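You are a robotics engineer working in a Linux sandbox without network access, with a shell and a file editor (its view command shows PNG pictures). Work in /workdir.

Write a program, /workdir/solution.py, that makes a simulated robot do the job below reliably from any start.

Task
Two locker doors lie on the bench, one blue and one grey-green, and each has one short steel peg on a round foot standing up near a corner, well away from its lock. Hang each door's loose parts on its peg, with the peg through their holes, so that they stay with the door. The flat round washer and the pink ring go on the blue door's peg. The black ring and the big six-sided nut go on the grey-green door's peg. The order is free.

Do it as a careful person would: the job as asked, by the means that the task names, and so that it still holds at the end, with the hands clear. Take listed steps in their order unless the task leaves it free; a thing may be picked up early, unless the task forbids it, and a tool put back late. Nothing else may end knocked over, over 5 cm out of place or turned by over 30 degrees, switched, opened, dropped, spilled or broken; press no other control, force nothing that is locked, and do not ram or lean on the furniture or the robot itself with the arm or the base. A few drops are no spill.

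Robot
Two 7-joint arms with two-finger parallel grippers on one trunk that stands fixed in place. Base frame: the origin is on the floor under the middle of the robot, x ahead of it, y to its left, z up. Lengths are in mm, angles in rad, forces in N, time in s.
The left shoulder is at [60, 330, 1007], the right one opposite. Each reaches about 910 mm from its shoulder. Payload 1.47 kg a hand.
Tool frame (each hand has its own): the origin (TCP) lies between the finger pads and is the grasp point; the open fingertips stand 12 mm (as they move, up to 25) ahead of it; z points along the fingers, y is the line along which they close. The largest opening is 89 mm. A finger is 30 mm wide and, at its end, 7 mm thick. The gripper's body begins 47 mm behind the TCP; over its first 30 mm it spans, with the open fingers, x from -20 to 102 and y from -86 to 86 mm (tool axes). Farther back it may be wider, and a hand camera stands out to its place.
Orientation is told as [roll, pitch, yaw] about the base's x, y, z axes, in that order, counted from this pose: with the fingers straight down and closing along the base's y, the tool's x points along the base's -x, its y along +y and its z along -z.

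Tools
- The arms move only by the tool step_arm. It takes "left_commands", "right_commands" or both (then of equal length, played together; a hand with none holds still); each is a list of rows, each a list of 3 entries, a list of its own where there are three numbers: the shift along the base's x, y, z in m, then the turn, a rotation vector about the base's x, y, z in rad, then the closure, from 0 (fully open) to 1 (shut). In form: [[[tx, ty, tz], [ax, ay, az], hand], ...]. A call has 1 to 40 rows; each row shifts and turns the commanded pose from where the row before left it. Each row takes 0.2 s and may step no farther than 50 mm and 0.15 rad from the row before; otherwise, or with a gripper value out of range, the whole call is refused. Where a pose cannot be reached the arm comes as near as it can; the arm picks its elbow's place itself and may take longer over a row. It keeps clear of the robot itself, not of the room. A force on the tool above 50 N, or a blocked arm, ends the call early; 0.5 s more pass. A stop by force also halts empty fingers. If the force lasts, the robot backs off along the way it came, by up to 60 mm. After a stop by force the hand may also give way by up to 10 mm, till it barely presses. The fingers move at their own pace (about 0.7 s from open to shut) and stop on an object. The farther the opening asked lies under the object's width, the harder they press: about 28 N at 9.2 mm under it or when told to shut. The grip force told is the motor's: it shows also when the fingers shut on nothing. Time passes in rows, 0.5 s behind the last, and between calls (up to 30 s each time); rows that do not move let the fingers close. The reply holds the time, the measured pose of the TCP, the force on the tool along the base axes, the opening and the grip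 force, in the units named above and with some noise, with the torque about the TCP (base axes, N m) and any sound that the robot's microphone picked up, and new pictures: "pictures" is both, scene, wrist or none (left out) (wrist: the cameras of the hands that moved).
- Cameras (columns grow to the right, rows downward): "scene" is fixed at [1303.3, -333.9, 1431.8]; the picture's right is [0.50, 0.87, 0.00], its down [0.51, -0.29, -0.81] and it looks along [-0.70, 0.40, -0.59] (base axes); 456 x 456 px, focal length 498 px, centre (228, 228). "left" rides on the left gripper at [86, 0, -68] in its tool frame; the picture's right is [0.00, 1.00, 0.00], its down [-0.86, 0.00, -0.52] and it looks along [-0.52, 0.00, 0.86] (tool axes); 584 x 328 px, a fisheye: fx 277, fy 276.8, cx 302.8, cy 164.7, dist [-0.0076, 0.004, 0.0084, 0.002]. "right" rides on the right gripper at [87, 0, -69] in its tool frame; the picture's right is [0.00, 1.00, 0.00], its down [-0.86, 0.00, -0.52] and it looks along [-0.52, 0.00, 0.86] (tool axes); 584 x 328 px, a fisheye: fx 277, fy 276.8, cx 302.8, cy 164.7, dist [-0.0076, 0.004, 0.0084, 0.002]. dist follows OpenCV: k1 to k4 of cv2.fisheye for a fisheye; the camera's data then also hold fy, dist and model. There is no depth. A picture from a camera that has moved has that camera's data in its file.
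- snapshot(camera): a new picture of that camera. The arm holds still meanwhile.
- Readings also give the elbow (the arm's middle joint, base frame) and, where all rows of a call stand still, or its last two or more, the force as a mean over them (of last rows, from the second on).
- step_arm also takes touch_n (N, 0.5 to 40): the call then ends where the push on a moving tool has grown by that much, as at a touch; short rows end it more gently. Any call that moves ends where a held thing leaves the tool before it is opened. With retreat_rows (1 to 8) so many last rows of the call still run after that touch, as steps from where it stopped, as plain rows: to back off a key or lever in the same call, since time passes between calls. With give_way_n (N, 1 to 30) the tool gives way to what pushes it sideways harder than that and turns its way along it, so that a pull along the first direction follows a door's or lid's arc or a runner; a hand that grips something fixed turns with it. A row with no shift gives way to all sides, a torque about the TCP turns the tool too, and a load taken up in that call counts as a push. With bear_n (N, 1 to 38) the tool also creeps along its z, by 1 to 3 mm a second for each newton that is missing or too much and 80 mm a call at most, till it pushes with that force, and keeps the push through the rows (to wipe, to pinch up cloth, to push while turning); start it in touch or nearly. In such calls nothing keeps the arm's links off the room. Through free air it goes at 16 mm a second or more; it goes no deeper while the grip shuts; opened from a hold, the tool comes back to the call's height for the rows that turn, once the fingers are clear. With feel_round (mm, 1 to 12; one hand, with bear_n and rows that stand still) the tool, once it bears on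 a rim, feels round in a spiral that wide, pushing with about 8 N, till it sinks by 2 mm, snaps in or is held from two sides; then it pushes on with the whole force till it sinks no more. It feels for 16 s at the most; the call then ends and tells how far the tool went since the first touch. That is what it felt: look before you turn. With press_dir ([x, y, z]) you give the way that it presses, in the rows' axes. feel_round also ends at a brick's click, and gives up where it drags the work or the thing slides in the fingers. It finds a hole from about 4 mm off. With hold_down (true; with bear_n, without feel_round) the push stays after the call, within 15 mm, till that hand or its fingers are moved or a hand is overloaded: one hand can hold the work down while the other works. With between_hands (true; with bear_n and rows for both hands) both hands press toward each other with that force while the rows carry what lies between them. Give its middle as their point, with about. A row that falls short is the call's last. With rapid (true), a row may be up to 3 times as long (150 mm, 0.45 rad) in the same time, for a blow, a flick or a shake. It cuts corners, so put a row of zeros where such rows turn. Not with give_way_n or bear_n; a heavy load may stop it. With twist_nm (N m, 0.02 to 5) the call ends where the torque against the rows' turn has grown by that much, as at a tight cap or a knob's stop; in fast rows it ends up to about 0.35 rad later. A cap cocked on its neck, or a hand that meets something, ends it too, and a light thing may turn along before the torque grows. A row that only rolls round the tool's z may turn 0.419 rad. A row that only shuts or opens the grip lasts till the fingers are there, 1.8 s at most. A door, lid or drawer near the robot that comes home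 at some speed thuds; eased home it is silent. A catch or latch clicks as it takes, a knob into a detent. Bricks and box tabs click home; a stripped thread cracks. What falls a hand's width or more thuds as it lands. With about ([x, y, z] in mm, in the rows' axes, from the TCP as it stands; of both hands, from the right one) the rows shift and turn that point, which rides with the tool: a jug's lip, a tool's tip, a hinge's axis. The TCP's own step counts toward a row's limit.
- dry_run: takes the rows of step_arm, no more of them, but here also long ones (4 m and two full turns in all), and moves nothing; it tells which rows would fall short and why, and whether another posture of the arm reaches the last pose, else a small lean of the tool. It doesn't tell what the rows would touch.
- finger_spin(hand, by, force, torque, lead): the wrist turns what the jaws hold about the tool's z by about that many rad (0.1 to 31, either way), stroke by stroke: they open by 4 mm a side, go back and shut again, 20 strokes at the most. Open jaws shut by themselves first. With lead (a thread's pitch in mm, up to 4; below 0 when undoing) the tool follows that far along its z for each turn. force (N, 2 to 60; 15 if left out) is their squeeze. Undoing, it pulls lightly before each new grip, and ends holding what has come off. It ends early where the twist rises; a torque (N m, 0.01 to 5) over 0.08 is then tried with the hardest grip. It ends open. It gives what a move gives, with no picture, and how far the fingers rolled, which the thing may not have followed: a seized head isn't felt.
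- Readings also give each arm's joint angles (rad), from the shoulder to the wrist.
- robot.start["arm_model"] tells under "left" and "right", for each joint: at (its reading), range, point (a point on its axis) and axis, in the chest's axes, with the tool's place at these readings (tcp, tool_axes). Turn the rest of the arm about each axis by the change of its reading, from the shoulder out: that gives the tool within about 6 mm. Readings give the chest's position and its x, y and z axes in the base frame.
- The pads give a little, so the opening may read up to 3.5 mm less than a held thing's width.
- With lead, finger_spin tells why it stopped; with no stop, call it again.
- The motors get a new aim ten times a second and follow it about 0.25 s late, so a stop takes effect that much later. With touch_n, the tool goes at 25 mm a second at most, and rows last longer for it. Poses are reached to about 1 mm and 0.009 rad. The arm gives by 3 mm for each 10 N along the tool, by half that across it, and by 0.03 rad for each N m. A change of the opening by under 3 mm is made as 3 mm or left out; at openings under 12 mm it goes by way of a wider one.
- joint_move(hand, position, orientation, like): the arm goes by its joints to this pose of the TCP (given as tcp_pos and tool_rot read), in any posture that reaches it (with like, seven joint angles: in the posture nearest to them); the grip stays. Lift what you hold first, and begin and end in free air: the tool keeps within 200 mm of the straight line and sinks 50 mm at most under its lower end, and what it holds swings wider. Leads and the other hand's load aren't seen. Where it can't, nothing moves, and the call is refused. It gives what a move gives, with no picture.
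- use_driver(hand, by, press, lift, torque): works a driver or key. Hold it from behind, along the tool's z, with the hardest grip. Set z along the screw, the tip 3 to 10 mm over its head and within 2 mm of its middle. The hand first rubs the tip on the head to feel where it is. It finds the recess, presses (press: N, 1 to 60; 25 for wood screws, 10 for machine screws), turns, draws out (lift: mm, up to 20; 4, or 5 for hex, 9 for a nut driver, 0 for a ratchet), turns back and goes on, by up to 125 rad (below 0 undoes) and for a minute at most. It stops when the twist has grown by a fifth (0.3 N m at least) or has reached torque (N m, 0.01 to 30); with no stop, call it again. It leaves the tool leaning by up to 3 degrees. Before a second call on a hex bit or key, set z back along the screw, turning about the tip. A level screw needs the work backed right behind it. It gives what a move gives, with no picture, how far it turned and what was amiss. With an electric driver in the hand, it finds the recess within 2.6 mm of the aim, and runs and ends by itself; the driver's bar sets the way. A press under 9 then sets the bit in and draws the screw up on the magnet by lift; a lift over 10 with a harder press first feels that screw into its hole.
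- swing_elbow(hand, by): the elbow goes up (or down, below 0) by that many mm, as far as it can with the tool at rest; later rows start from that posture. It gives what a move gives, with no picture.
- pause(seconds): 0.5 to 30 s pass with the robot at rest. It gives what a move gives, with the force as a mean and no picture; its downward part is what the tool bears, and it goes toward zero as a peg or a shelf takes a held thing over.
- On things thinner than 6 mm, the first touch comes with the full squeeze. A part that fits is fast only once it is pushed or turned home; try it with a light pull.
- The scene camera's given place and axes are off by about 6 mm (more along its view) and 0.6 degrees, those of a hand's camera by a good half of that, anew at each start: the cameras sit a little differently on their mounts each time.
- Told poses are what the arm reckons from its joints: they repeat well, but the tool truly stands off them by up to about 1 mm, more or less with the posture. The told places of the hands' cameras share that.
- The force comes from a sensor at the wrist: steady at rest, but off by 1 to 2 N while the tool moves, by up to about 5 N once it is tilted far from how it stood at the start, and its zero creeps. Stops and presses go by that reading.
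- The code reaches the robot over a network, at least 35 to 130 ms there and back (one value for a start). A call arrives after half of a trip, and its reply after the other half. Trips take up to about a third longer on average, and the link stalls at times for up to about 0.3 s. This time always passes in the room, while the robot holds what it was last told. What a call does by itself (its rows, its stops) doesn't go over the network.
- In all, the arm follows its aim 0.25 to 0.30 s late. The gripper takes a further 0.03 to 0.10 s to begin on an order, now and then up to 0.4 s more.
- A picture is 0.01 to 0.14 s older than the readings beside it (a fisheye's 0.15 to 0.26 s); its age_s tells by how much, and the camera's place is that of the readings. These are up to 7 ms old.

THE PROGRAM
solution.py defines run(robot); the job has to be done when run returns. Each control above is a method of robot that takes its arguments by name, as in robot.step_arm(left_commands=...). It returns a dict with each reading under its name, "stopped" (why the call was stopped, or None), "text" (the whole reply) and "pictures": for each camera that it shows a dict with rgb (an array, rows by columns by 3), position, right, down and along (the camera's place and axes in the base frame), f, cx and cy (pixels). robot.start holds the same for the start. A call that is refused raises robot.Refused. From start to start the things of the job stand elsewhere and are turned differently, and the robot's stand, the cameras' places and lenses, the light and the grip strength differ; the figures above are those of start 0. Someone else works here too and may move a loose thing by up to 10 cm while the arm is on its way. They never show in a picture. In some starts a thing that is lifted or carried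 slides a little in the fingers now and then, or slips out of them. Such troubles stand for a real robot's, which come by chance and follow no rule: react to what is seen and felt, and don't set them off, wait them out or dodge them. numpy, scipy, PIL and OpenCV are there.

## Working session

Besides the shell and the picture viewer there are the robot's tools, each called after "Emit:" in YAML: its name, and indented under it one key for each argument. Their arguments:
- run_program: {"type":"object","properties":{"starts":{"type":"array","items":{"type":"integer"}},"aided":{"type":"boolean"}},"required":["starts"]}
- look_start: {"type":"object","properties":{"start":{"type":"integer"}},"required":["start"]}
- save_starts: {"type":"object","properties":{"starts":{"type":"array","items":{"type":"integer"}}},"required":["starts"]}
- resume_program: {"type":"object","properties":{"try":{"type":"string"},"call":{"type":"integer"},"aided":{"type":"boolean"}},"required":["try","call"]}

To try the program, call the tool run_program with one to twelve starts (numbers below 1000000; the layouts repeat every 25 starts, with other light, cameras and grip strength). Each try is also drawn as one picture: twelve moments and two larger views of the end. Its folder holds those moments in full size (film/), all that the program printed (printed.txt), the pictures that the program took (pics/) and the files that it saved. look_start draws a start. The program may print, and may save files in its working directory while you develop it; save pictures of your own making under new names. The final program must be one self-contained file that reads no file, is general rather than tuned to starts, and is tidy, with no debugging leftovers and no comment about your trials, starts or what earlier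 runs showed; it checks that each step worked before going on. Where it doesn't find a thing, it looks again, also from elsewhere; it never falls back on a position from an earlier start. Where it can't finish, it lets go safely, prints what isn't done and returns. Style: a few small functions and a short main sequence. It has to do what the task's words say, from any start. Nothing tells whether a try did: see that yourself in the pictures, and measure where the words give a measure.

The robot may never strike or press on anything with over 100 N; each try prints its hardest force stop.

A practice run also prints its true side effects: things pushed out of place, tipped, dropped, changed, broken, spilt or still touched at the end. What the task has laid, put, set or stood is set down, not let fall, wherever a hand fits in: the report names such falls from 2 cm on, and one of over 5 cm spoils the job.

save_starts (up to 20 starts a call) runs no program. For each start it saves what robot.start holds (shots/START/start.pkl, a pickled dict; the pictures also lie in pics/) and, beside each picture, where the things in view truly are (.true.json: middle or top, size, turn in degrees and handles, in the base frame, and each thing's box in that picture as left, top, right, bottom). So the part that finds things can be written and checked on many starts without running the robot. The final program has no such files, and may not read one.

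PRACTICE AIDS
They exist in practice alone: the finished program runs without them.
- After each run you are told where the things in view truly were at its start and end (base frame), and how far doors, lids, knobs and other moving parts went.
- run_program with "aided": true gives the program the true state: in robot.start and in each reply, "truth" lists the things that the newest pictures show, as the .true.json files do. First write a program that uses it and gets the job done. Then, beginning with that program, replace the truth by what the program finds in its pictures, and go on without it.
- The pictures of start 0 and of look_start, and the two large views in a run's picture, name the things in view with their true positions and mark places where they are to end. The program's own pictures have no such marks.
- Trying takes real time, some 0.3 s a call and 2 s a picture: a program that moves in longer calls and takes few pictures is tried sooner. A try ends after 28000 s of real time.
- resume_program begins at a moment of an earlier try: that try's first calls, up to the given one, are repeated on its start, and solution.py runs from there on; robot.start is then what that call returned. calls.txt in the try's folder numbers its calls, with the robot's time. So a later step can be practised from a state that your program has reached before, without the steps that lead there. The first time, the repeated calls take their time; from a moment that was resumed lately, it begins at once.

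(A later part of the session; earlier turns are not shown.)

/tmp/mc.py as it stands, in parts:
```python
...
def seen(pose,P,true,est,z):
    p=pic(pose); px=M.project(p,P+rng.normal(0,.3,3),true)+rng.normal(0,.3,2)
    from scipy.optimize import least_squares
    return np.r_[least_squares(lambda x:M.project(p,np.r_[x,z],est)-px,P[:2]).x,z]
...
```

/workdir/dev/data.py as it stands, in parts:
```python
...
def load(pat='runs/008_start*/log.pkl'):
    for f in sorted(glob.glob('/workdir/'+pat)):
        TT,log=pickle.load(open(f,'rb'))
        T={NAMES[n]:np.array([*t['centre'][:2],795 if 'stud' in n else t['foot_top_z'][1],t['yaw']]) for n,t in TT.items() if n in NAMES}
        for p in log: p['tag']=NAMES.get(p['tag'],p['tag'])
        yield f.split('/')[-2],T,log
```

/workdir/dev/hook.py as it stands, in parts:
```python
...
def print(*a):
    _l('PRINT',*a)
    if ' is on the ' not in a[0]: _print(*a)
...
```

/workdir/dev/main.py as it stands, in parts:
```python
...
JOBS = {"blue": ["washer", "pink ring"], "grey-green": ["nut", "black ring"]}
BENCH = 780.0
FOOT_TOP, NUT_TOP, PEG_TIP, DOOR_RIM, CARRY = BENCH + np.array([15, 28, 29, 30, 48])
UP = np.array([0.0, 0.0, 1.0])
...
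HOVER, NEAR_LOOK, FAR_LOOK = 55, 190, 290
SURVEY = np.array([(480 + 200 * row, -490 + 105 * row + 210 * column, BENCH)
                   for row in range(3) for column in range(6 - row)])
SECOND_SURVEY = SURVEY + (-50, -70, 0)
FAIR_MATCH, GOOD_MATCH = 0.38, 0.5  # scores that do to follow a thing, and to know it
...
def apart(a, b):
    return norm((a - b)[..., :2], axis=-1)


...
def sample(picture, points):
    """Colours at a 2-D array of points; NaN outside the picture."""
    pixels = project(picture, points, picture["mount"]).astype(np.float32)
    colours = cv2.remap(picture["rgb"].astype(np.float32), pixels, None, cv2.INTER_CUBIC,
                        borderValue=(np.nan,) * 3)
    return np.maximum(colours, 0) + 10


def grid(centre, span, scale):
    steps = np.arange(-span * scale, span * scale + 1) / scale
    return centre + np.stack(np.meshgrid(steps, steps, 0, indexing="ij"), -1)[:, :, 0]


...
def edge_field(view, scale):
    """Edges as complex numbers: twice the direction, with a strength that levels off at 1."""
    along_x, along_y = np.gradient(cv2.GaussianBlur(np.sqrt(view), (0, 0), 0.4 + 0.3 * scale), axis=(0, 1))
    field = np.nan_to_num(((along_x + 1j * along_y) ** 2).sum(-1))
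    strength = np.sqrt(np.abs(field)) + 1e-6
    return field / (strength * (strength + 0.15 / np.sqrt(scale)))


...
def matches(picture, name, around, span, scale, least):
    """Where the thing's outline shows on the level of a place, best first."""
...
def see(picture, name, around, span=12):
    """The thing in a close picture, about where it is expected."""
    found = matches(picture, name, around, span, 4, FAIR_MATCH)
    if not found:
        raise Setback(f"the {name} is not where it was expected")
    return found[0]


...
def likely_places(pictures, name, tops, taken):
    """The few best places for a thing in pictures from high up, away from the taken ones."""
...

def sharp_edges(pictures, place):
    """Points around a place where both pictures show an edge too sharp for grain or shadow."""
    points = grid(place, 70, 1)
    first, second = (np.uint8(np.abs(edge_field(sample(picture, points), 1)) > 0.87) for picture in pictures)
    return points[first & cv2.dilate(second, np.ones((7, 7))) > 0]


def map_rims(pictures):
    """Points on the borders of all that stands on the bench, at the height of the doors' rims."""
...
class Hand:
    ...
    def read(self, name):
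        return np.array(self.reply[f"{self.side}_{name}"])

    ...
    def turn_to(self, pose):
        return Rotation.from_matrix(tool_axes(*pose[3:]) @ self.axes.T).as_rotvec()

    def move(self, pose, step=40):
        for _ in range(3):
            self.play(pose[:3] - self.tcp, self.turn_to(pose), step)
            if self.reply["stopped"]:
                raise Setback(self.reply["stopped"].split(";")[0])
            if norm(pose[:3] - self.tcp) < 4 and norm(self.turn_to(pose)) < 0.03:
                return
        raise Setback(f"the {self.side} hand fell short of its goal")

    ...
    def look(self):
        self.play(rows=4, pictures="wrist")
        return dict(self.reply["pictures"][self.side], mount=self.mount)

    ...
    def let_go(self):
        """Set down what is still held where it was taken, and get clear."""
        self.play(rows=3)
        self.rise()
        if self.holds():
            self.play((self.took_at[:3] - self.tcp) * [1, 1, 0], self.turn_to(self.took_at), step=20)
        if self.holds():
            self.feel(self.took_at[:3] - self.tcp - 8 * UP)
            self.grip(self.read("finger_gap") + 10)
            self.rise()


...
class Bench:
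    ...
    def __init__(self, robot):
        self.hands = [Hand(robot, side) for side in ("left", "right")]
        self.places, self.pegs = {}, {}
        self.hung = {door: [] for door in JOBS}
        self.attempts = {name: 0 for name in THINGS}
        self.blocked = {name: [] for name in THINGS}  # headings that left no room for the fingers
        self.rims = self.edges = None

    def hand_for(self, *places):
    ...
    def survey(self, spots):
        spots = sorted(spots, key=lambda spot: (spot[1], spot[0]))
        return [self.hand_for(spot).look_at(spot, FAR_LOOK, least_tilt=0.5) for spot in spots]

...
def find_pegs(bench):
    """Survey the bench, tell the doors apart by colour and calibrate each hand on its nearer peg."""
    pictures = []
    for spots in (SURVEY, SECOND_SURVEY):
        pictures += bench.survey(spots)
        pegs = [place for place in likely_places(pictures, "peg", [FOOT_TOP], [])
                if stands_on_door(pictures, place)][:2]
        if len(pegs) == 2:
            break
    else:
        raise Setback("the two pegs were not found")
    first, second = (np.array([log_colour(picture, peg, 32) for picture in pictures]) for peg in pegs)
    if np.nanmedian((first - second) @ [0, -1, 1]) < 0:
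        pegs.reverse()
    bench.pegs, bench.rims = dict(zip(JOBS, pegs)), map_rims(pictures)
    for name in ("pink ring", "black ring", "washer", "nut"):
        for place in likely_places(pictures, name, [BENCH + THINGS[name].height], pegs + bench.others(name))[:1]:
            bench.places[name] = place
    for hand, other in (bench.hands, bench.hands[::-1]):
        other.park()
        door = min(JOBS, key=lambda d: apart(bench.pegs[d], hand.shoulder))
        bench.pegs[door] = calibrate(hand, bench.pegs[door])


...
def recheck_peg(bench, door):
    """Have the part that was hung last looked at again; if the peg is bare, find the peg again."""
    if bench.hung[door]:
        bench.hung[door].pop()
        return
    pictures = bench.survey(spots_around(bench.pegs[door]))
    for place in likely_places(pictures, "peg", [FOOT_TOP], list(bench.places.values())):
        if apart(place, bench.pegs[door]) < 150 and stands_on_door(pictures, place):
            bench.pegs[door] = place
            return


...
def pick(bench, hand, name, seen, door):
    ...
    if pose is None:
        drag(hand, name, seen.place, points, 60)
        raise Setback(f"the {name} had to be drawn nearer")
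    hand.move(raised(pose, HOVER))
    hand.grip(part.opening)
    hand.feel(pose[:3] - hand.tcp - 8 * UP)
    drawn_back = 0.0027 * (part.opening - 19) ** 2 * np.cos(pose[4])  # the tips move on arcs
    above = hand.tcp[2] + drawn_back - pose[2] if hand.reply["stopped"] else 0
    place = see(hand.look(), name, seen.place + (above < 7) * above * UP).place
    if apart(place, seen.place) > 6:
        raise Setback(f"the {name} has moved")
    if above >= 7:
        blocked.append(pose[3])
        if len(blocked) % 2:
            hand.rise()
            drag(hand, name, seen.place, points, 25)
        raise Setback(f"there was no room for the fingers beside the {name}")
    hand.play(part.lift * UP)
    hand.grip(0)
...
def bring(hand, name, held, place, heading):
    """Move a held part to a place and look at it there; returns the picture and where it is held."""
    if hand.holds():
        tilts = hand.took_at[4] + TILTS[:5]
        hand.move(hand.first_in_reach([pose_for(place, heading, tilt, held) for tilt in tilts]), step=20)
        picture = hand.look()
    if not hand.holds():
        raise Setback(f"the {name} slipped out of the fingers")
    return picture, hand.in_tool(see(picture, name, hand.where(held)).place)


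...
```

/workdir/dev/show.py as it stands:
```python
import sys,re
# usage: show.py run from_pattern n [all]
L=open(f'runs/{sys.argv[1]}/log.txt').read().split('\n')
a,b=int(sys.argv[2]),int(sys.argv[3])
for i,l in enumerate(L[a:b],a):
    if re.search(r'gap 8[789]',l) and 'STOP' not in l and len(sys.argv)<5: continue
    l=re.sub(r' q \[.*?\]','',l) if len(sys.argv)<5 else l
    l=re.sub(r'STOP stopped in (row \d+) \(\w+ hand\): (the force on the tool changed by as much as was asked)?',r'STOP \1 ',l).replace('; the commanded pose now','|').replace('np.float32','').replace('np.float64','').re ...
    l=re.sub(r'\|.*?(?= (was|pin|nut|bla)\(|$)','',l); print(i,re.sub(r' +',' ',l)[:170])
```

Emit:
run_program:
  starts: [41,36,42,43]
  aided: true

```text
start 41: the program ran to its end; ended at 577 s after 301 calls; force stops 0; side effects: black ring tipped; picture: runs/016_start41/film.png
truly, at the start (base frame, mm): washer middle [635.0, 392.0, 781.0], turned 53.0 degrees; blue locker door's stay stud middle [608.0, 95.0, 796.0], turned -90.0 degrees; handle ring middle [615.0, -187.0, 786.0], turned -34.0 degrees; black handle ring middle [895.0, -244.0, 786.0], turned -105.0 degrees; teal locker door's stay stud middle [608.0, -375.0, 796.0], turned -90.0 degrees; big nut middle [771.0, -226.0, 786.0], turned 107.0 degrees; near latch rod of the blue locker door middle [610.0, -63.0, 793.0], slid to 0.0 (shut 0.0, open 16.0); latch spindle of the blue locker door middle [748.0, -35.0, 809.0], turned to 0.0 degrees (shut 0.0, open 60.0); blue locker door middle [748.0, 10.0, 795.0], turned -90.0 degrees; slotted screw middle [648.0, -505.0, 822.0], turned 90.0 degrees
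truly, at the end (base frame, mm): washer middle [608.0, 95.0, 796.0], turned 43.0 degrees; blue locker door's stay stud middle [608.0, 95.0, 796.0], turned -90.0 degrees; handle ring middle [608.0, 96.0, 804.0], turned 37.0 degrees; black handle ring middle [608.0, -372.0, 801.0], turned 149.0 degrees; teal locker door's stay stud middle [608.0, -375.0, 796.0], turned -90.0 degrees; big nut middle [608.0, -372.0, 801.0], turned -151.0 degrees; near latch rod of the teal locker door middle [610.0, -533.0, 793.0], slid to 0.0 (shut 0.0, open 16.0); slotted screw middle [648.0, -505.0, 822.0], turned 90.0 degrees; lock cover middle [748.0, -505.0, 804.0], turned -90.0 degrees; teal locker door middle [748.0, -460.0, 795.0], turned -90.0 degrees
truly, parts that move: near latch rod of the blue locker door slides from 0 (shut) to 16 (open) mm: 0 at the start, 0 to 0 on the way, 0 at the end; latch spindle of the blue locker door turns from 0 (shut) to 60 (open) degrees: 0 at the start, 0 to 0 on the way, -0 at the end; near latch rod of the teal locker door slides from 0 (shut) to 16 (open) mm: 0 at the start, 0 to 0 on the way, 0 at the end; far latch rod of the teal locker door slides from 0 (shut) to 16 (open) mm: 0 at the start, 0 to 0 on the way, 0 at the end; middle bench drawer slides from 0 (shut) to 328 (open) mm: 0 at the start, 0 to 0 on the way, 0 at the end; far latch rod of the blue locker door slides from 0 (shut) to 16 (open) mm: -0 at the start, -0 to -0 on the way, -0 at the end; left bench drawer slides from 0 (shut) to 328 (open) mm: 0 at the start, 0 to 0 on the way, 0 at the end; vice jaw slides from 0 (shut) to 80 (open) mm: 0 at the start, 0 to 0 on the way, 0 at the end
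Setback with the washer: the washer slipped out of the fingers.
Setback with the washer: the washer slipped out of the fingers.
Setback with the pink ring: the pink ring slipped out of the fingers.
Setback with the nut: the nut slipped out of the fingers.
Setback with the black ring: the black ring slipped out of the fingers.
TRUE washer [0, 0] z795 t0 | pink ring [0, 1] z798 t0 | nut [0, 3] z795 t0 | black ring [0, 3] z795 t180

start 36: the program ran to its end; ended at 722 s after 350 calls; force stops 0; side effects: big nut tipped; black ring tipped; washer was dropped, not set down; picture: runs/016_start36/film.png
truly, at the start (base frame, mm): washer middle [734.0, 435.0, 781.0], turned -100.0 degrees; blue locker door's stay stud middle [670.0, 162.0, 796.0], turned -90.0 degrees; handle ring middle [685.0, -193.0, 786.0], turned -17.0 degrees; black handle ring middle [860.0, -134.0, 786.0], turned 75.0 degrees; teal locker door's stay stud middle [670.0, -308.0, 796.0], turned -90.0 degrees; big nut middle [569.0, -172.0, 786.0], turned -131.0 degrees; near latch rod of the blue locker door middle [672.0, 4.0, 793.0], slid to 0.0 (shut 0.0, open 16.0); near latch rod of the teal locker door middle [672.0, -466.0, 793.0], slid to 0.0 (shut 0.0, open 16.0); middle bench drawer middle [690.0, -140.0, 650.0], slid to 0.0 (shut 0.0, open 328.0)
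truly, at the end (base frame, mm): washer middle [653.0, 248.0, 781.0], turned -108.0 degrees; blue locker door's stay stud middle [670.0, 162.0, 796.0], turned -90.0 degrees; handle ring middle [670.0, 162.0, 801.0], turned 44.0 degrees; black handle ring middle [669.0, -306.0, 801.0], turned -72.0 degrees; teal locker door's stay stud middle [670.0, -308.0, 796.0], turned -90.0 degrees; big nut middle [669.0, -306.0, 801.0], turned 108.0 degrees; near latch rod of the teal locker door middle [672.0, -466.0, 793.0], slid to 0.0 (shut 0.0, open 16.0); slotted screw middle [710.0, -438.0, 822.0], turned 90.0 degrees; lock cover middle [810.0, -438.0, 804.0], turned -90.0 degrees; teal locker door middle [810.0, -393.0, 795.0], turned -90.0 degrees
truly, parts that move: near latch rod of the blue locker door slides from 0 (shut) to 16 (open) mm: 0 at the start, 0 to 0 on the way, 0 at the end; near latch rod of the teal locker door slides from 0 (shut) to 16 (open) mm: 0 at the start, 0 to 0 on the way, 0 at the end; middle bench drawer slides from 0 (shut) to 328 (open) mm: 0 at the start, 0 to 0 on the way, 0 at the end; right bench drawer slides from 0 (shut) to 328 (open) mm: 0 at the start, 0 to 0 on the way, 0 at the end; far latch rod of the teal locker door slides from 0 (shut) to 16 (open) mm: 0 at the start, 0 to 0 on the way, 0 at the end; far latch rod of the blue locker door slides from 0 (shut) to 16 (open) mm: -0 at the start, -0 to -0 on the way, 0 at the end; latch spindle of the blue locker door turns from 0 (shut) to 60 (open) degrees: 0 at the start, 0 to 0 on the way, 0 at the end; left bench drawer slides from 0 (shut) to 328 (open) mm: 0 at the start, 0 to 0 on the way, 0 at the end
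Setback with the washer: the washer is not where it was expected.
Setback with the washer: the washer slipped out of the fingers.
Setback with the washer: the washer is not where it was expected.
Setback with the washer: the washer is not where it was expected.
Setback with the washer: the washer is not where it was expected.
Setback with the washer: the washer is not where it was expected.
Setback with the washer: the washer is not where it was expected.
Setback with the washer: the washer is not where it was expected.
Setback with the washer: the washer is not where it was expected.
Setback with the washer: the washer is not where it was expected.
Setback with the pink ring: the pink ring slipped out of the fingers.
Setback with the nut: the nut slipped out of the fingers.
Setback with the black ring: the black ring slipped out of the fingers.
The washer is NOT seen on the blue door's peg.
TRUE washer [-17, 86] z780 t0 | pink ring [0, 0] z795 t0 | nut [-1, 2] z795 t180 | black ring [-1, 2] z795 t180

start 42: the program ran to its end; ended at 642 s after 335 calls; force stops 0; side effects: pink ring tipped; picture: runs/016_start42/film.png
truly, at the start (base frame, mm): washer middle [619.0, 511.0, 781.0], turned 55.0 degrees; blue locker door's stay stud middle [620.0, 144.0, 796.0], turned -90.0 degrees; handle ring middle [703.0, -206.0, 786.0], turned 33.0 degrees; black handle ring middle [831.0, -156.0, 786.0], turned -28.0 degrees; teal locker door's stay stud middle [620.0, -326.0, 796.0], turned -90.0 degrees; big nut middle [525.0, -129.0, 786.0], turned -82.0 degrees; near latch rod of the blue locker door middle [622.0, -14.0, 793.0], slid to 0.0 (shut 0.0, open 16.0); blue locker door middle [760.0, 59.0, 795.0], turned -90.0 degrees; latch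 spindle of the blue locker door middle [760.0, 14.0, 809.0], turned to 0.0 degrees (shut 0.0, open 60.0); slotted screw middle [660.0, -456.0, 822.0], turned 90.0 degrees
truly, at the end (base frame, mm): washer middle [620.0, 141.0, 796.0], turned 37.0 degrees; blue locker door's stay stud middle [620.0, 142.0, 796.0], turned -90.0 degrees; handle ring middle [621.0, 142.0, 804.0], turned 16.0 degrees; black handle ring middle [621.0, -324.0, 801.0], turned -76.0 degrees; teal locker door's stay stud middle [620.0, -326.0, 796.0], turned -90.0 degrees; big nut middle [621.0, -324.0, 801.0], turned -76.0 degrees; near latch rod of the teal locker door middle [622.0, -484.0, 793.0], slid to 0.0 (shut 0.0, open 16.0); slotted screw middle [660.0, -456.0, 822.0], turned 90.0 degrees; lock cover middle [760.0, -456.0, 804.0], turned -90.0 degrees; teal locker door middle [760.0, -411.0, 795.0], turned -90.0 degrees; right bench drawer middle [640.0, -634.0, 650.0], slid to 0.0 (shut 0.0, open 328.0); left bench drawer middle [641.0, 353.0, 650.0], slid to 0.0 (shut 0.0, open 328.0)
truly, parts that move: near latch rod of the blue locker door slides from 0 (shut) to 16 (open) mm: 0 at the start, 0 to 0 on the way, 0 at the end; latch spindle of the blue locker door turns from 0 (shut) to 60 (open) degrees: 0 at the start, 0 to 0 on the way, 0 at the end; left bench drawer slides from 0 (shut) to 328 (open) mm: 0 at the start, 0 to 0 on the way, 0 at the end; near latch rod of the teal locker door slides from 0 (shut) to 16 (open) mm: 0 at the start, 0 to 0 on the way, 0 at the end; right bench drawer slides from 0 (shut) to 328 (open) mm: 0 at the start, 0 to 0 on the way, 0 at the end; far latch rod of the teal locker door slides from 0 (shut) to 16 (open) mm: 0 at the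 start, 0 to 0 on the way, 0 at the end; middle bench drawer slides from 0 (shut) to 328 (open) mm: 0 at the start, 0 to 0 on the way, 0 at the end; far latch rod of the blue locker door slides from 0 (shut) to 16 (open) mm: -0 at the start, -0 to -0 on the way, 0 at the end
Setback with the washer: the washer slipped out of the fingers.
Setback with the pink ring: the pink ring slipped out of the fingers.
Setback with the pink ring: the pink ring is not where it was expected.
Setback with the pink ring: there was no room for the fingers beside the pink ring.
Setback with the nut: the nut slipped out of the fingers.
Setback with the nut: there was no room for the fingers beside the nut.
Setback with the black ring: the black ring is not where it was expected.
Setback with the black ring: the black ring slipped out of the fingers.
TRUE washer [0, -1] z795 t0 | pink ring [1, 0] z798 t180 | nut [1, 2] z795 t0 | black ring [1, 2] z795 t0

start 43: the program ran to its end; ended at 1089 s after 543 calls; force stops 0; side effects: none; picture: runs/016_start43/film.png
truly, at the start (base frame, mm): washer middle [652.0, 226.0, 781.0], turned -32.0 degrees; blue locker door's stay stud middle [720.0, 105.0, 796.0], turned -90.0 degrees; handle ring middle [792.0, -252.0, 786.0], turned -116.0 degrees; black handle ring middle [858.0, -163.0, 786.0], turned -11.0 degrees; teal locker door's stay stud middle [720.0, -365.0, 796.0], turned -90.0 degrees; big nut middle [648.0, -203.0, 786.0], turned 168.0 degrees; near latch rod of the teal locker door middle [722.0, -523.0, 793.0], slid to 0.0 (shut 0.0, open 16.0); near latch rod of the blue locker door middle [722.0, -53.0, 793.0], slid to 0.0 (shut 0.0, open 16.0); teal locker door middle [860.0, -450.0, 795.0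], turned -90.0 degrees; lock cover middle [860.0, -495.0, 804.0], turned -90.0 degrees; middle bench drawer middle [740.0, -190.0, 650.0], slid to 0.0 (shut 0.0, open 328.0); latch spindle of the blue locker door middle [860.0, -25.0, 809.0], turned to 0.0 degrees (shut 0.0, open 60.0)
truly, at the end (base frame, mm): blue locker door's stay stud middle [720.0, 105.0, 796.0], turned -90.0 degrees; handle ring middle [720.0, 108.0, 804.0], turned -78.0 degrees; black handle ring middle [696.0, -369.0, 807.0], turned -62.0 degrees; teal locker door's stay stud middle [720.0, -365.0, 796.0], turned -90.0 degrees; big nut middle [693.0, -368.0, 795.0], turned 111.0 degrees; near latch rod of the teal locker door middle [722.0, -523.0, 793.0], slid to 0.0 (shut 0.0, open 16.0)
truly, parts that move: near latch rod of the teal locker door slides from 0 (shut) to 16 (open) mm: 0 at the start, 0 to 0 on the way, 0 at the end; near latch rod of the blue locker door slides from 0 (shut) to 16 (open) mm: 0 at the start, 0 to 0 on the way, 0 at the end; middle bench drawer slides from 0 (shut) to 328 (open) mm: 0 at the start, 0 to 0 on the way, 0 at the end; latch spindle of the blue locker door turns from 0 (shut) to 60 (open) degrees: 0 at the start, 0 to 0 on the way, 0 at the end; far latch rod of the teal locker door slides from 0 (shut) to 16 (open) mm: 0 at the start, 0 to 0 on the way, 0 at the end; far latch rod of the blue locker door slides from 0 (shut) to 16 (open) mm: -0 at the start, -0 to -0 on the way, 0 at the end; left bench drawer slides from 0 (shut) to 328 (open) mm: 0 at the start, 0 to 0 on the way, 0 at the end; vice jaw slides from 0 (shut) to 80 (open) mm: 0 at the start, 0 to 0 on the way, 0 at the end
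Setback with the washer: the washer slipped out of the fingers.
Setback with the washer: the washer is not where it was expected.
Setback with the pink ring: the pink ring slipped out of the fingers.
Setback with the pink ring: there was no room for the fingers beside the pink ring.
Setback with the nut: the nut slipped out of the fingers.
Setback with the nut: the nut slipped out of the fingers.
Setback with the nut: stopped in row 3 (right hand): the held thing left the tool.
Setback with the nut: the nut was not found.
Setback with the nut: the nut was not found.
Setback with the black ring: the black ring slipped out of the fingers.
Setback with the black ring: the black ring did not go onto the peg.
The nut is NOT seen on the grey-green door's peg.
TRUE washer [0, 1] z795 t180 | pink ring [0, 3] z798 t0 | nut [-27, -3] z783 t32 | black ring [-24, -4] z796 t12
```

```bash
cd /workdir && for s in 41 36 42 43; do echo == $s; grep -A4 '^DROP [a-z]' runs/016_start$s/log.txt | grep '^DROP [a-z]\|gap 0.0' | sed -E 's/ q \[[^]]*\]//; s/, / /g; s/.*F \[[^]]*\]/   ->/' | cut -c1-110; done; n=$(grep -n '^PICK washer' runs/016_start36/log.txt | head -1 | cut -d: -f1); python3 dev/show.py 016_start36 $n $((n+100)) | grep -v 'INSPECT [a-z]\|PLAN_GRASP [a-z]\|PRINT\|PIC[0-9]'
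```

```text
== 41
DROP washer 0.35 [3.59 204.02 37.19]
   ->   
DROP pink ring 0.91 [-20.23 -39.83 45.2]
   ->   
DROP nut 0.38 [89.58 93.96 46.57]
   ->   
DROP black ring 0.39 [154.66 82.93 47.04]
   ->   
== 36
DROP washer 0.69 [-16.55 84.97 36.28]
   ->   
DROP pink ring 0.71 [-18.37 -120.65 46.65]
   ->   
DROP nut 0.67 [-54.58 45.09 45.74]
   ->   
DROP black ring 0.59 [58.11 72.11 46.38]
   ->   
== 42
DROP washer 0.89 [-30.72 51.65 36.01]
   ->   was(589,194,810 y51 t0)
DROP pink ring 0.4 [41.1 -218.15 47.23]
   ->   
DROP nut 0.89 [-53.92 21.34 45.37]
   ->   
DROP black ring 0.45 [46.89 108.01 45.69]
   ->   
== 43
DROP washer 0.74 [-55.17 43.85 36.85]
   ->   
DROP pink ring 0.67 [-4.04 -136.8 44.95]
   ->   
DROP nut 0.35 [-66.65 108.13 45.63]
   ->   
DROP black ring 0.48 [45.32 107.49 46.1]
   ->   
118 PLAN_GRASP -> [734.74 433.86 804.87 0.15 0.0]
120  153.2 l tcp [734.7 433.9 860.1] rot [0.0 -0.0 -2.99] gap 41.1 F [0.1 0.3 -0.4] 
121  161.4 l tcp [734.9 433.3 803.8] rot [0.0 -0.0 -2.99] gap 41.1 F [-0.2 0.0 0.3] STOP row 38 
123  see 29 washer FAILED around [734.74 433.86 782.71] [682.0 419.0 781.0]
124 PICK SETBACK the washer is not where it was expected
126  164.2 l tcp [734.9 433.3 803.8] rot [0.0 -0.0 -2.99] gap 41.1 F [0.1 0.0 -0.1] 
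127  165.6 l tcp [734.7 433.5 855.4] rot [0.0 -0.0 -2.99] gap 41.1 F [0.2 0.0 -0.6] 
133  see 30 washer FAILED around [729.72 432.73 782.47] [682.0 419.0 781.0]
134 INSPECT SETBACK the washer is not where it was expected
141 LIKELY_PLACES washer [783.0 803.0 823.0]
142 LIKELY_PLACES -> [[684.0 419.0 783.0]]
148  see 35 washer 0.89 [683.06 418.2 783.0] d [-1.0 -1.0 0.0] ERR [1.1 -0.8 0.0] tilt 0
149  see 36 washer 0.92 [682.81 418.7 783.0] d [-1.25 -0.5 0.0] ERR [0.8 -0.3 0.0] tilt 0
150  see 35 washer 0.89 [682.64 418.43 781.88] d [0.0 0.0 0.0] ERR [0.6 -0.6 -1.1] tilt 0
151  see 36 washer 0.92 [682.64 418.43 781.88] d [0.0 0.0 0.0] ERR [0.6 -0.6 -1.1] tilt 0
152 INSPECT -> [682.64 418.43 781.88]
153 PICK washer blue
155 PLAN_GRASP -> [682.64 418.43 804.28 0.14 0.0]
157  190.8 l tcp [682.6 418.6 859.1] rot [0.0 -0.0 -3.0] gap 41.1 F [0.2 0.0 -0.1] 
158  198.8 l tcp [682.6 417.8 803.9] rot [0.0 -0.0 -3.0] gap 41.1 F [0.2 0.2 0.3] STOP row 37 was(682,419,780 y-103 t0)
160  see 37 washer 0.89 [683.64 418.18 782.81] d [1.0 -0.25 0.0] ERR [1.6 -0.8 -0.2] tilt 0
161  201.2 l tcp [682.6 417.7 803.9] rot [0.0 -0.0 -3.0] gap 41.1 F [0.2 0.3 0.1] was(682,419,780 y-103 t0)
162  202.2 l tcp [682.5 418.9 804.6] rot [0.0 0.0 -3.0] gap 30.4 F [-0.1 1.5 1.9] was(683,419,780 y-103 t0)
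163  203.7 l tcp [682.7 418.2 854.8] rot [0.0 -0.0 -3.0] gap 30.4 F [0.3 0.3 -0.2] was(683,418,830 y-103 t0)
164 PICK -> [1.02 0.88 21.79]
165  206.1 l tcp [652.7 246.5 852.9] rot [0.0 -0.0 -3.0] gap 30.4 F [0.5 0.3 -0.4] was(653,246,828 y-103 t0)
166 DROP washer 0.69 [-16.55 84.97 36.28]
167  207.2 l tcp [652.5 247.3 852.9] rot [0.0 -0.0 -3.0] gap 40.8 F [0.7 0.4 0.0] 
168  208.5 l tcp [652.5 247.3 852.9] rot [0.0 -0.0 -3.0] gap 0.0 F [0.4 0.3 -0.1] 
169 DROPPED {'name': 'washer' 'centre': [653.0 248.0 781.0] 'size': [33.0 33.0 3.0] 'yaw': -108.0 'tilt': 0 'foot_top_z': [780.0 783.0]}
170 HANG washer [1.02 0.88 21.79] blue
171 HANG SETBACK the washer slipped out of the fingers
173  209.7 l tcp [652.5 247.3 852.9] rot [0.0 -0.0 -3.0] gap 0.0 F [0.5 0.4 -0.2] 
174  210.6 l tcp [652.4 247.6 854.9] rot [0.0 -0.0 -3.0] gap 0.0 F [0.2 0.2 -0.2] 
180  see 38 washer 0.91 [653.17 247.07 781.88] d [5.75 0.25 0.0] ERR [0.2 -0.9 -1.1] tilt 0
181  see 39 washer 0.93 [653.17 246.82 781.88] d [5.75 0.0 0.0] ERR [0.2 -1.2 -1.1] tilt 0
182  see 38 washer 0.91 [653.29 246.92 782.41] d [0.0 0.0 0.0] ERR [0.3 -1.1 -0.6] tilt 0
183  see 39 washer 0.92 [653.29 246.92 782.41] d [0.0 0.0 0.0] ERR [0.3 -1.1 -0.6] tilt 0
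184 INSPECT -> [653.29 246.92 782.41]
185 PICK washer blue
187 PLAN_GRASP -> [653.29 246.92 804.81 -1.64 0.0]
189  220.3 l tcp [653.8 246.7 859.3] rot [0.0 0.0 1.5] gap 41.1 F [0.2 0.2 -0.3] 
190  228.4 l tcp [654.2 246.9 803.9] rot [0.0 0.0 1.5] gap 41.1 F [0.1 0.5 0.2] STOP row 37 was(653,248,780 y-108 t0)
192  see 40 washer FAILED around [653.29 246.92 782.81] [653.0 248.0 781.0]
193 PICK SETBACK the washer is not where it was expected
195  231.2 l tcp [654.2 247.0 803.9] rot [0.0 0.0 1.5] gap 41.1 F [0.1 0.3 -0.2] was(653,248,780 y-108 t0)
196  232.8 l tcp [654.2 247.4 855.4] rot [0.0 0.0 1.5] gap 41.1 F [0.5 0.1 -0.4] 
202  see 41 washer 0.92 [653.04 246.79 782.41] d [-1.5 -5.5 0.0] ERR [0.0 -1.2 -0.6] tilt 0
203  see 42 washer 0.93 [653.29 246.54 782.41] d [-1.25 -5.75 0.0] ERR [0.3 -1.5 -0.6] tilt 0
204  see 41 washer 0.91 [653.29 246.65 782.88] d [0.0 0.0 0.0] ERR [0.3 -1.4 -0.1] tilt 0
205  see 42 washer 0.93 [653.29 246.65 782.88] d [0.0 0.0 0.0] ERR [0.3 -1.4 -0.1] tilt 0
206 INSPECT -> [653.29 246.65 782.88]
207 PICK washer blue
209 PLAN_GRASP -> [653.29 246.65 805.28 -1.64 0.0]
211  244.2 l tcp [653.3 245.8 861.1] rot [-0.0 0.0 1.51] gap 40.8 F [0.3 0.2 -0.6] 
212  252.4 l tcp [653.7 246.4 804.0] rot [0.0 0.0 1.51] gap 40.8 F [0.1 0.5 0.2] STOP row 38 was(653,248,780 y-108 t0)
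214  see 43 washer FAILED around [653.29 246.65 782.91] [653.0 248.0 781.0]
215 PICK SETBACK the washer is not where it was expected
```

```bash
cd /workdir && grep -h '^DROPPED' runs/016_start*/log.txt | sed -E "s/'size.*'yaw'/yaw/; s/'//g" | cut -c1-130; n=$(grep -n '^DROP nut' runs/016_start43/log.txt | head -1 | cut -d: -f1); python3 dev/show.py 016_start43 $n $((n+105)) | grep -v 'INSPECT [a-z]\|PLAN_GRASP [a-z]\|PRINT\|PIC[0-9]' | tail -52;  python3 dev/crop.py 016_start36:37,40,43,46
```

```text
DROPPED {name: washer, centre: [653.0, 248.0, 781.0], yaw: -108.0, tilt: 0, foot_top_z: [780.0, 783.0]}
DROPPED {name: handle ring, centre: [651.0, 40.0, 789.0], yaw: -16.0, tilt: 0, foot_top_z: [783.0, 795.0]}
DROPPED {name: big nut, centre: [610.0, -292.0, 789.0], yaw: 134.0, tilt: 180, foot_top_z: [783.0, 796.0]}
DROPPED {name: black handle ring, centre: [718.0, -175.0, 786.0], yaw: -30.0, tilt: 180, foot_top_z: [780.0, 792.0]}
DROPPED {name: washer, centre: [610.0, 298.0, 781.0], yaw: 55.0, tilt: 0, foot_top_z: [780.0, 783.0]}
DROPPED {name: handle ring, centre: [586.0, 52.0, 789.0], yaw: -38.0, tilt: 0, foot_top_z: [783.0, 795.0]}
DROPPED {name: big nut, centre: [698.0, -281.0, 786.0], yaw: 111.0, tilt: 0, foot_top_z: [780.0, 793.0]}
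DROPPED {name: black handle ring, centre: [713.0, -256.0, 786.0], yaw: 168.0, tilt: 180, foot_top_z: [780.0, 792.0]}
DROPPED {name: washer, centre: [589.0, 194.0, 811.0], yaw: 51.0, tilt: 0, foot_top_z: [810.0, 813.0]}
DROPPED {name: handle ring, centre: [669.0, -34.0, 796.0], yaw: -67.0, tilt: 157, foot_top_z: [779.0, 812.0]}
DROPPED {name: big nut, centre: [566.0, -303.0, 789.0], yaw: -83.0, tilt: 0, foot_top_z: [783.0, 796.0]}
DROPPED {name: black handle ring, centre: [651.0, -214.0, 786.0], yaw: -34.0, tilt: 0, foot_top_z: [780.0, 792.0]}
DROPPED {name: washer, centre: [667.0, 203.0, 781.0], yaw: 19.0, tilt: 180, foot_top_z: [780.0, 783.0]}
DROPPED {name: handle ring, centre: [717.0, -29.0, 789.0], yaw: -115.0, tilt: 0, foot_top_z: [783.0, 795.0]}
DROPPED {name: big nut, centre: [653.0, -259.0, 786.0], yaw: 169.0, tilt: 0, foot_top_z: [780.0, 793.0]}
DROPPED {name: black handle ring, centre: [762.0, -259.0, 786.0], yaw: -4.0, tilt: 0, foot_top_z: [780.0, 792.0]}
406  449.6 r tcp [652.7 -259.3 858.7] rot [0.0 0.3 2.92] gap 33.2 F [0.1 -0.3 -0.1] 
407  450.6 r tcp [652.7 -259.3 858.7] rot [0.0 0.3 2.92] gap 0.0 F [0.1 -0.3 -0.1] 
408 DROPPED {'name': 'big nut' 'centre': [653.0 -259.0 786.0] 'size': [28.0 24.0 13.0] 'yaw': 169.0 'tilt': 0 'foot_top_z': [780.0 793.0]}
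409 HANG nut [-4.92 -0.1 17.31] grey-green
410 HANG SETBACK the nut slipped out of the fingers
412  451.8 r tcp [652.7 -259.3 858.7] rot [0.0 0.3 2.92] gap 0.0 F [0.1 -0.2 -0.1] 
413  452.7 r tcp [652.7 -259.3 858.7] rot [0.0 0.3 2.92] gap 0.0 F [0.2 -0.3 -0.2] 
419  see 71 nut 0.87 [652.37 -259.89 792.55] d [-1.5 -0.25 0.0] ERR [-0.6 -0.9 -0.4] tilt 0
420  see 72 nut 0.87 [652.37 -260.14 792.55] d [-1.5 -0.5 0.0] ERR [-0.6 -1.1 -0.4] tilt 0
421  see 71 nut 0.87 [652.5 -259.99 793.08] d [0.0 0.0 0.0] ERR [-0.5 -1.0 0.1] tilt 0
422  see 72 nut 0.87 [652.5 -259.99 793.08] d [0.0 0.0 0.0] ERR [-0.5 -1.0 0.1] tilt 0
423 INSPECT -> [652.5 -259.99 793.08]
424 PICK nut grey-green
426 PLAN_GRASP -> [651.92 -260.62 808.78 0.83 0.3]
428  462.5 r tcp [651.8 -261.2 863.2] rot [-0.01 0.3 -2.31] gap 32.8 F [0.0 -0.1 -0.1] 
429  470.5 r tcp [652.0 -260.9 808.1] rot [-0.0 0.31 -2.31] gap 32.8 F [-0.1 -0.2 0.4] STOP row 37 nut(653,-259,780 y169 t0)
431  see 73 nut 0.83 [652.75 -260.49 792.91] d [0.25 -0.5 0.0] ERR [-0.3 -1.5 -0.1] tilt 0
432  473.0 r tcp [652.2 -261.2 810.2] rot [-0.01 0.31 -2.31] gap 32.8 F [0.0 -0.1 -0.2] nut(653,-259,780 y169 t0)
433  474.2 r tcp [652.3 -261.2 810.5] rot [-0.0 0.31 -2.31] gap 24.0 F [0.0 -0.1 0.1] nut(653,-260,780 y168 t0)
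434  475.7 r tcp [651.8 -260.9 858.6] rot [-0.01 0.3 -2.31] gap 24.0 F [0.4 -0.2 -0.4] nut(653,-260,828 y168 t0)
435 PICK -> [-4.52 -0.06 17.02]
436 HANG nut [-4.52 -0.06 17.02] grey-green
437  477.8 r tcp [660.8 -363.1 858.3] rot [0.01 0.3 3.09] gap 24.0 F [-0.2 -0.5 -0.7] nut(662,-363,828 y117 t1)
439  see 74 nut 0.51 [662.98 -364.0 841.21] d [1.0 -1.0 0.0] ERR [-0.0 -1.0 0.2] tilt 1
440  see 74 peg 0.9 [719.73 -366.12 795.0] d [0.0 0.0 0.0] ERR [-0.3 -1.1 0.0] tilt 0
441 LOWER_ONTO_PEG nut [-3.51 0.88 17.34] [719.73 -366.12 795.0]
442  480.7 r tcp [717.8 -365.2 858.2] rot [-0.0 0.29 3.09] gap 0.0 F [0.4 -0.1 -0.1] STOP row 3 the held thing left the tool; the commanded pose is now the measured one 
443 LOWER_ONTO_PEG SETBACK stopped in row 3 (right hand): the held thing left the tool
444 HANG SETBACK stopped in row 3 (right hand): the held thing left the tool
446  482.0 r tcp [717.8 -364.9 858.5] rot [-0.0 0.3 3.09] gap 0.0 F [0.1 -0.2 -0.1] 
447  482.8 r tcp [717.8 -364.9 858.5] rot [-0.0 0.3 3.09] gap 0.0 F [0.0 -0.2 -0.1] 
453  see 75 nut 0.45 [722.58 -367.4 793.08] d [3.75 -2.5 0.0] ERR [24.6 -0.4 -17.9] tilt 35
454  see 76 nut FAILED around [718.83 -364.9 793.08] [698.0 -367.0 796.0]
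455 INSPECT SETBACK the nut is not where it was expected
462 LIKELY_PLACES nut [793.0 813.0 833.0]
463 LIKELY_PLACES -> [[696.0 -371.0 793.0]]
469  see 80 nut 0.38 [696.69 -366.72 793.0] d [1.0 4.0 0.0] ERR [-1.3 0.3 -18.0] tilt 35
470  see 81 nut 0.42 [697.69 -369.72 793.0] d [2.0 1.0 0.0] ERR [-0.3 -2.7 -18.0] tilt 35
471  see 80 nut 0.44 [698.06 -368.15 798.98] d [-0.5 0.25 0.0] ERR [0.1 -1.1 -12.0] tilt 35
472  see 81 nut 0.39 [699.06 -368.65 798.98] d [0.5 -0.25 0.0] ERR [1.1 -1.6 -12.0] tilt 35
473 INSPECT SETBACK that is not the nut
506 LIKELY_PLACES nut [793.0 813.0 833.0]
507 LIKELY_PLACES -> [[697.0 -365.0 793.0]]
```

View /tmp/a.png

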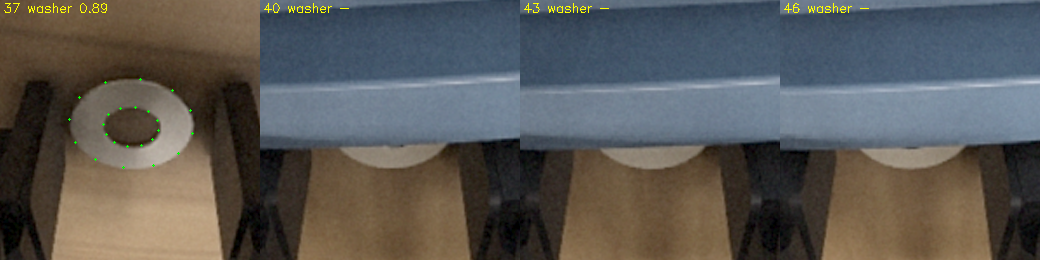

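```bash
cd /workdir && cat > dev/t17.py <<'EOF'
import sys,pickle; sys.path.insert(0,'dev')
import main as M, numpy as np, cv2
from PIL import Image
P=pickle.load(open(f'runs/{sys.argv[1]}/log.pkl','rb')); c=np.array([float(x) for x in sys.argv[2].split(',')]+[795])
T=[]
for a in sorted(P[:15],key=lambda p:M.apart(p['position'],c))[:3]:
    b=next((p for p in P[30:] if np.linalg.norm(p['position']-a['position'])<6),None)
    if b is None: continue
    g=M.grid(c,130,1); A,B=(M.sample(dict(p,mount=b['mount']),g) for p in (a,b))
    d=np.log(cv2.GaussianBlur(B,(0,0),1)/cv2.GaussianBlur(A,(0,0),1)); d=np.linalg.norm(d-np.nanmedian(d,(0,1)),axis=-1)
    e=cv2.GaussianBlur(np.nan_to_num(np.minimum(d,.5)).astype(np.float32),(0,0),5)
    print(a['n'],b['n'],np.round(b['position']-a['position'],1),np.round(a['position']),np.nanmedian(d).round(3),e.max().round(2),g[np.unravel_index(e.argmax(),e.shape)])
    f=lambda v:np.nan_to_num(v-10).clip(0,255).astype(np.uint8)[::-1,::-1]
    j=lambda v:cv2.applyColorMap(np.uint8(np.nan_to_num(v).clip(0,1)*255),cv2.COLORMAP_JET)[::-1,::-1,::-1]
    T.append(np.hstack([f(A),f(B),j(d),j(e*2)]))
Image.fromarray(np.vstack(T)).save('/tmp/a.png')
EOF
python3 dev/t17.py 016_start43 718,-365
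```

```text
1 100 [ 0.5 -0.4  0. ] [ 693. -387. 1072.] 0.024 0.5 [ 790. -256.  795.]
4 103 [ 0.5  0.1 -0.2] [ 693. -173. 1072.] 0.027 0.5 [ 789. -235.  795.]
3 102 [-0.4 -0.3  0.2] [ 893. -279. 1072.] 0.035 0.49 [ 793. -254.  795.]
```

View /tmp/a.png

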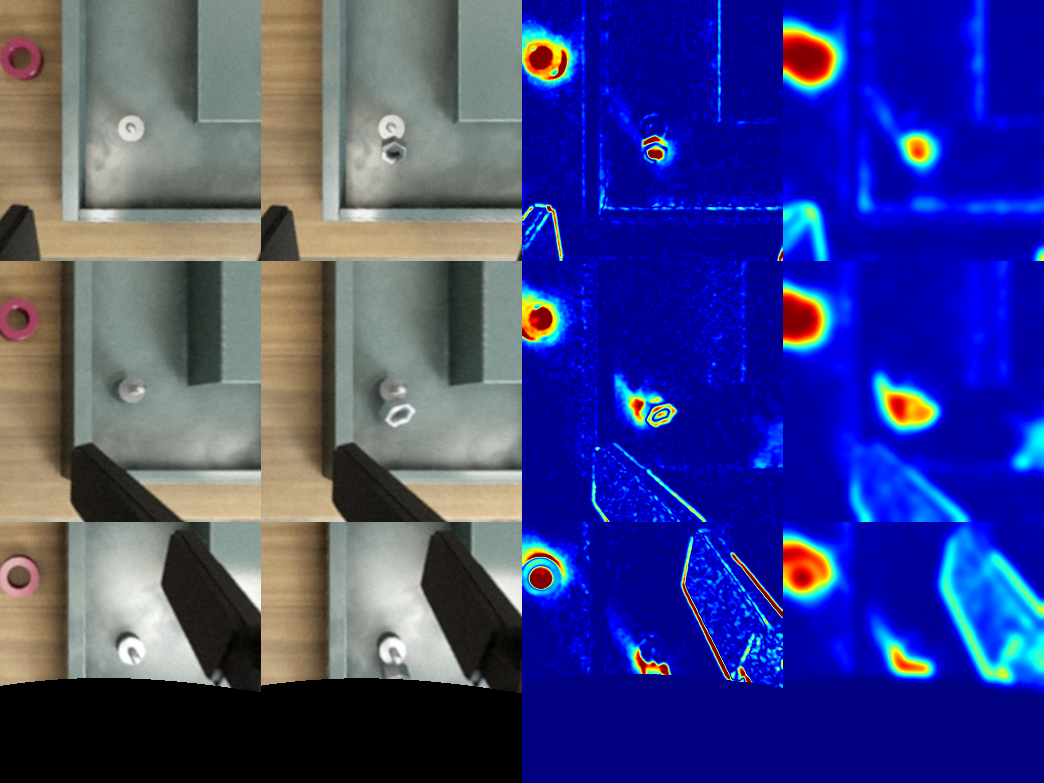

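```bash
cd /workdir && n=$(grep -n '^DROP black' runs/016_start43/log.txt | head -1 | cut -d: -f1); python3 dev/show.py 016_start43 $n 2000 | grep 'see\|^[0-9]* [A-Z]' | grep -v 'INSPECT [a-z]\|PLAN_GRASP\|PRINT\|DROPPED\|LOWER_ONTO_PEG black' | cut -c1-130 | grep -v 'see [0-9]* black' | head -40; grep -h 'see [0-9]* \(peg\|washer\) ' runs/01[456]*/log.txt | awk '{print $3,$4}' | sort | awk '{a[$1]=a[$1]" "$2} END{for(k in a) print k, substr(a[k],1,100)}'
```

```text
727 HANG black ring [-6.5 -0.62 16.44] grey-green
728 HANG SETBACK the black ring slipped out of the fingers
741 INSPECT -> [761.44 -260.33 791.88]
742 PICK black ring grey-green
753 PICK -> [-4.17 0.83 15.44]
754 HANG black ring [-4.17 0.83 15.44] grey-green
758  see 167 peg 0.72 [720.48 -366.12 795.0] d [0.75 0.0 0.0] ERR [0.5 -1.1 0.0] tilt 0
767 LOWER_ONTO_PEG -> False
772  see 170 peg 0.8 [719.73 -365.87 795.0] d [-0.75 0.25 0.0] ERR [-0.3 -0.9 0.0] tilt 0
781 LOWER_ONTO_PEG -> False
786  see 173 peg 0.79 [719.48 -365.87 795.0] d [-0.25 0.0 0.0] ERR [-0.5 -0.9 0.0] tilt 0
795 LOWER_ONTO_PEG -> False
800  see 176 peg 0.81 [719.48 -365.87 795.0] d [0.0 0.0 0.0] ERR [-0.5 -0.9 0.0] tilt 0
809 LOWER_ONTO_PEG -> False
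814  see 179 peg 0.81 [720.23 -365.87 795.0] d [0.75 0.0 0.0] ERR [0.2 -0.9 0.0] tilt 0
823 LOWER_ONTO_PEG -> False
828  see 182 peg 0.85 [720.48 -365.87 795.0] d [0.25 0.0 0.0] ERR [0.5 -0.9 0.0] tilt 0
837 LOWER_ONTO_PEG -> False
839 HANG SETBACK the black ring did not go onto the peg
853 LIKELY_PLACES peg
854 LIKELY_PLACES -> [[693.0 -369.0 795.0]]
864 INSPECT -> [761.41 -260.73 791.41]
865 PICK black ring grey-green
876 PICK -> [-4.4 1.23 15.47]
877 HANG black ring [-4.4 1.23 15.47] grey-green
881  see 191 peg 0.55 [694.39 -367.86 795.0] d [1.5 1.25 0.0] ERR [-25.6 -2.9 0.0] tilt 0
890 LOWER_ONTO_PEG -> True
893 HANG -> None
903 INSPECT -> [695.68 -368.8 809.83]
washer  0.4 0.43 0.45 0.47 0.51 0.54 0.54 0.54 0.55 0.55 0.57 0.59 0.59 0.6 0.61 0.63 0.63 0.63 0.64 0.64 0
peg  0.55 0.57 0.59 0.62 0.65 0.66 0.67 0.69 0.69 0.69 0.69 0.7 0.71 0.71 0.72 0.72 0.73 0.73 0.74 0.74 
```

```bash
cd /workdir && python3 - <<'EOF'
s=open('dev/main.py').read()
def rep(a,b):
    global s
    assert s.count(a)==1,(s.count(a),a)
    s=s.replace(a,b)
rep('''SURVEY = np.array([(480 + 200 * row, -490 + 105 * row + 210 * column, BENCH)
                   for row in range(3) for column in range(6 - row)])
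''','''SURVEY = np.array([(480 + 200 * row, 35 + 105 * column, BENCH) for column in range(-5, 6)
                   for row in range(3) if (row + column) % 2 and row + abs(column) <= 5])
''')
rep('''        spots = sorted(spots, key=lambda spot: (spot[1], spot[0]))
''','')
rep('''        self.rims = self.edges = None
''','''        self.first_pictures = self.rims = self.edges = None
''')
rep('''    bench.pegs, bench.rims = dict(zip(JOBS, pegs)), map_rims(pictures)
''','''    bench.pegs, bench.first_pictures, bench.rims = dict(zip(JOBS, pegs)), pictures, map_rims(pictures)
''')
rep('''likely_places(pictures, "peg", [FOOT_TOP], list(bench.places.values())):''','''likely_places(pictures, "peg", [FOOT_TOP], []):''')
rep('''def sharp_edges(pictures, place):
    """Points around a place where both pictures show an edge too sharp for grain or shadow."""
    points = grid(place, 70, 1)
    first, second = (np.uint8(np.abs(edge_field(sample(picture, points), 1)) > 0.87) for picture in pictures)
    return points[first & cv2.dilate(second, np.ones((7, 7))) > 0]
''','''def edge_strength(picture, points):
    return np.abs(edge_field(sample(picture, points), 1))


def sharp_edges(pictures, place):
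    """Points around a place where both pictures show an edge too sharp for grain or shadow."""
    points = grid(place, 70, 1)
    first, second = (edge_strength(picture, points) for picture in pictures)
    return points[np.minimum(first, cv2.dilate(second, np.ones((7, 7)))) > 0.87]


def new_edges(before, after, points):
    """How densely a picture shows edges that an earlier one from the same place lacks."""
    known = cv2.dilate(edge_strength(dict(before, mount=after["mount"]), points), np.ones((5, 5)))
    return cv2.GaussianBlur(np.maximum(edge_strength(after, points) - known, 0), (0, 0), 10)
''')
rep('''    place = see(hand.look(), name, seen.place + (above < 7) * above * UP).place
    if apart(place, seen.place) > 6:
''','''    place = seen.place + (above < 7) * above * UP
    for match in matches(hand.look(), name, place, 12, 4, FAIR_MATCH)[:1]:  # a door's rim may hide it
        place = match.place
    if apart(place, seen.place) > 6:
''')
rep('''for tilt in tilts]), step=20)''','''for tilt in tilts]))''')
rep('''self.turn_to(self.took_at), step=20)''','''self.turn_to(self.took_at))''')
rep('''    def move(self, pose, step=40):''','''    def move(self, pose):''')
rep('''self.turn_to(pose), step)''','''self.turn_to(pose))''')
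open('dev/main.py','w').write(s)
EOF
cat > dev/t17.py <<'EOF'
import sys,pickle; sys.path.insert(0,'dev')
import main as M, numpy as np, cv2
from PIL import Image
print(M.SURVEY[:,:2].astype(int).tolist())
T=[]
for a in sys.argv[1:]:
    r,c=a.split(':'); P=pickle.load(open(f'runs/{r}/log.pkl','rb')); c=np.array([float(x) for x in c.split(',')]+[795])
    g=M.grid(c,130,1); tot=0; row=[]
    for a in sorted(P[:15],key=lambda p:M.apart(p['position'],c))[:3]:
        b=next((p for p in P[30:] if np.linalg.norm(p['position']-a['position'])<6),None)
        e=M.new_edges(a,b,g); tot=tot+e; row.append(e*10)
        print(a['n'],b['n'],e.max().round(3),g[np.unravel_index(e.argmax(),e.shape)])
    print('sum',tot.max().round(3),g[np.unravel_index(tot.argmax(),e.shape)],'elsewhere',tot[M.apart(g,g[np.unravel_index(tot.argmax(),e.shape)])>45].max().round(3))
    j=lambda v:cv2.applyColorMap(np.uint8(np.nan_to_num(v).clip(0,1)*255),cv2.COLORMAP_JET)[::-1,::-1,::-1]
    T.append(np.hstack([j(v) for v in row+[tot*5]]))
Image.fromarray(np.vstack(T)).save('/tmp/a.png')
EOF
python3 dev/t17.py 016_start43:718,-365 016_start43:720,105 016_start43:700,-100 015_start41:608,-375  015_start41:608,95 015_start41:860,-240
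```

```text
[[480, -490], [680, -385], [480, -280], [880, -280], [680, -175], [480, -70], [880, -70], [680, 35], [480, 140], [880, 140], [680, 245], [480, 350], [880, 350], [680, 455], [480, 560]]
1 100 0.156 [ 695. -368.  795.]
4 103 0.215 [ 693. -372.  795.]
3 102 0.052 [ 700. -377.  795.]
sum 0.409 [ 695. -370.  795.] elsewhere 0.03
7 106 0.127 [726. 128. 795.]
10 109 0.155 [729.  84. 795.]
9 108 0.18 [700. 102. 795.]
sum 0.329 [701. 108. 795.] elsewhere 0.264
4 103 0.009 [570.   0. 795.]
7 106 0.005 [ 570. -101.  795.]
6 105 0.025 [646.  30. 795.]
sum 0.028 [647.  30. 795.] elsewhere 0.024
1 78 0.056 [ 578. -376.  795.]
2 79 0.008 [ 614. -479.  795.]
0 77 0.004 [ 652. -480.  795.]
sum 0.059 [ 578. -376.  795.] elsewhere 0.014
7 84 0.113 [589. 106. 795.]
8 85 0.148 [628.  87. 795.]
10 87 0.142 [595.  77. 795.]
sum 0.317 [630.  96. 795.] elsewhere 0.25
3 80 0.041 [ 898. -246.  795.]
6 83 0.069 [ 913. -264.  795.]
4 81 0.016 [ 935. -370.  795.]
sum 0.084 [ 911. -263.  795.] elsewhere 0.071
```

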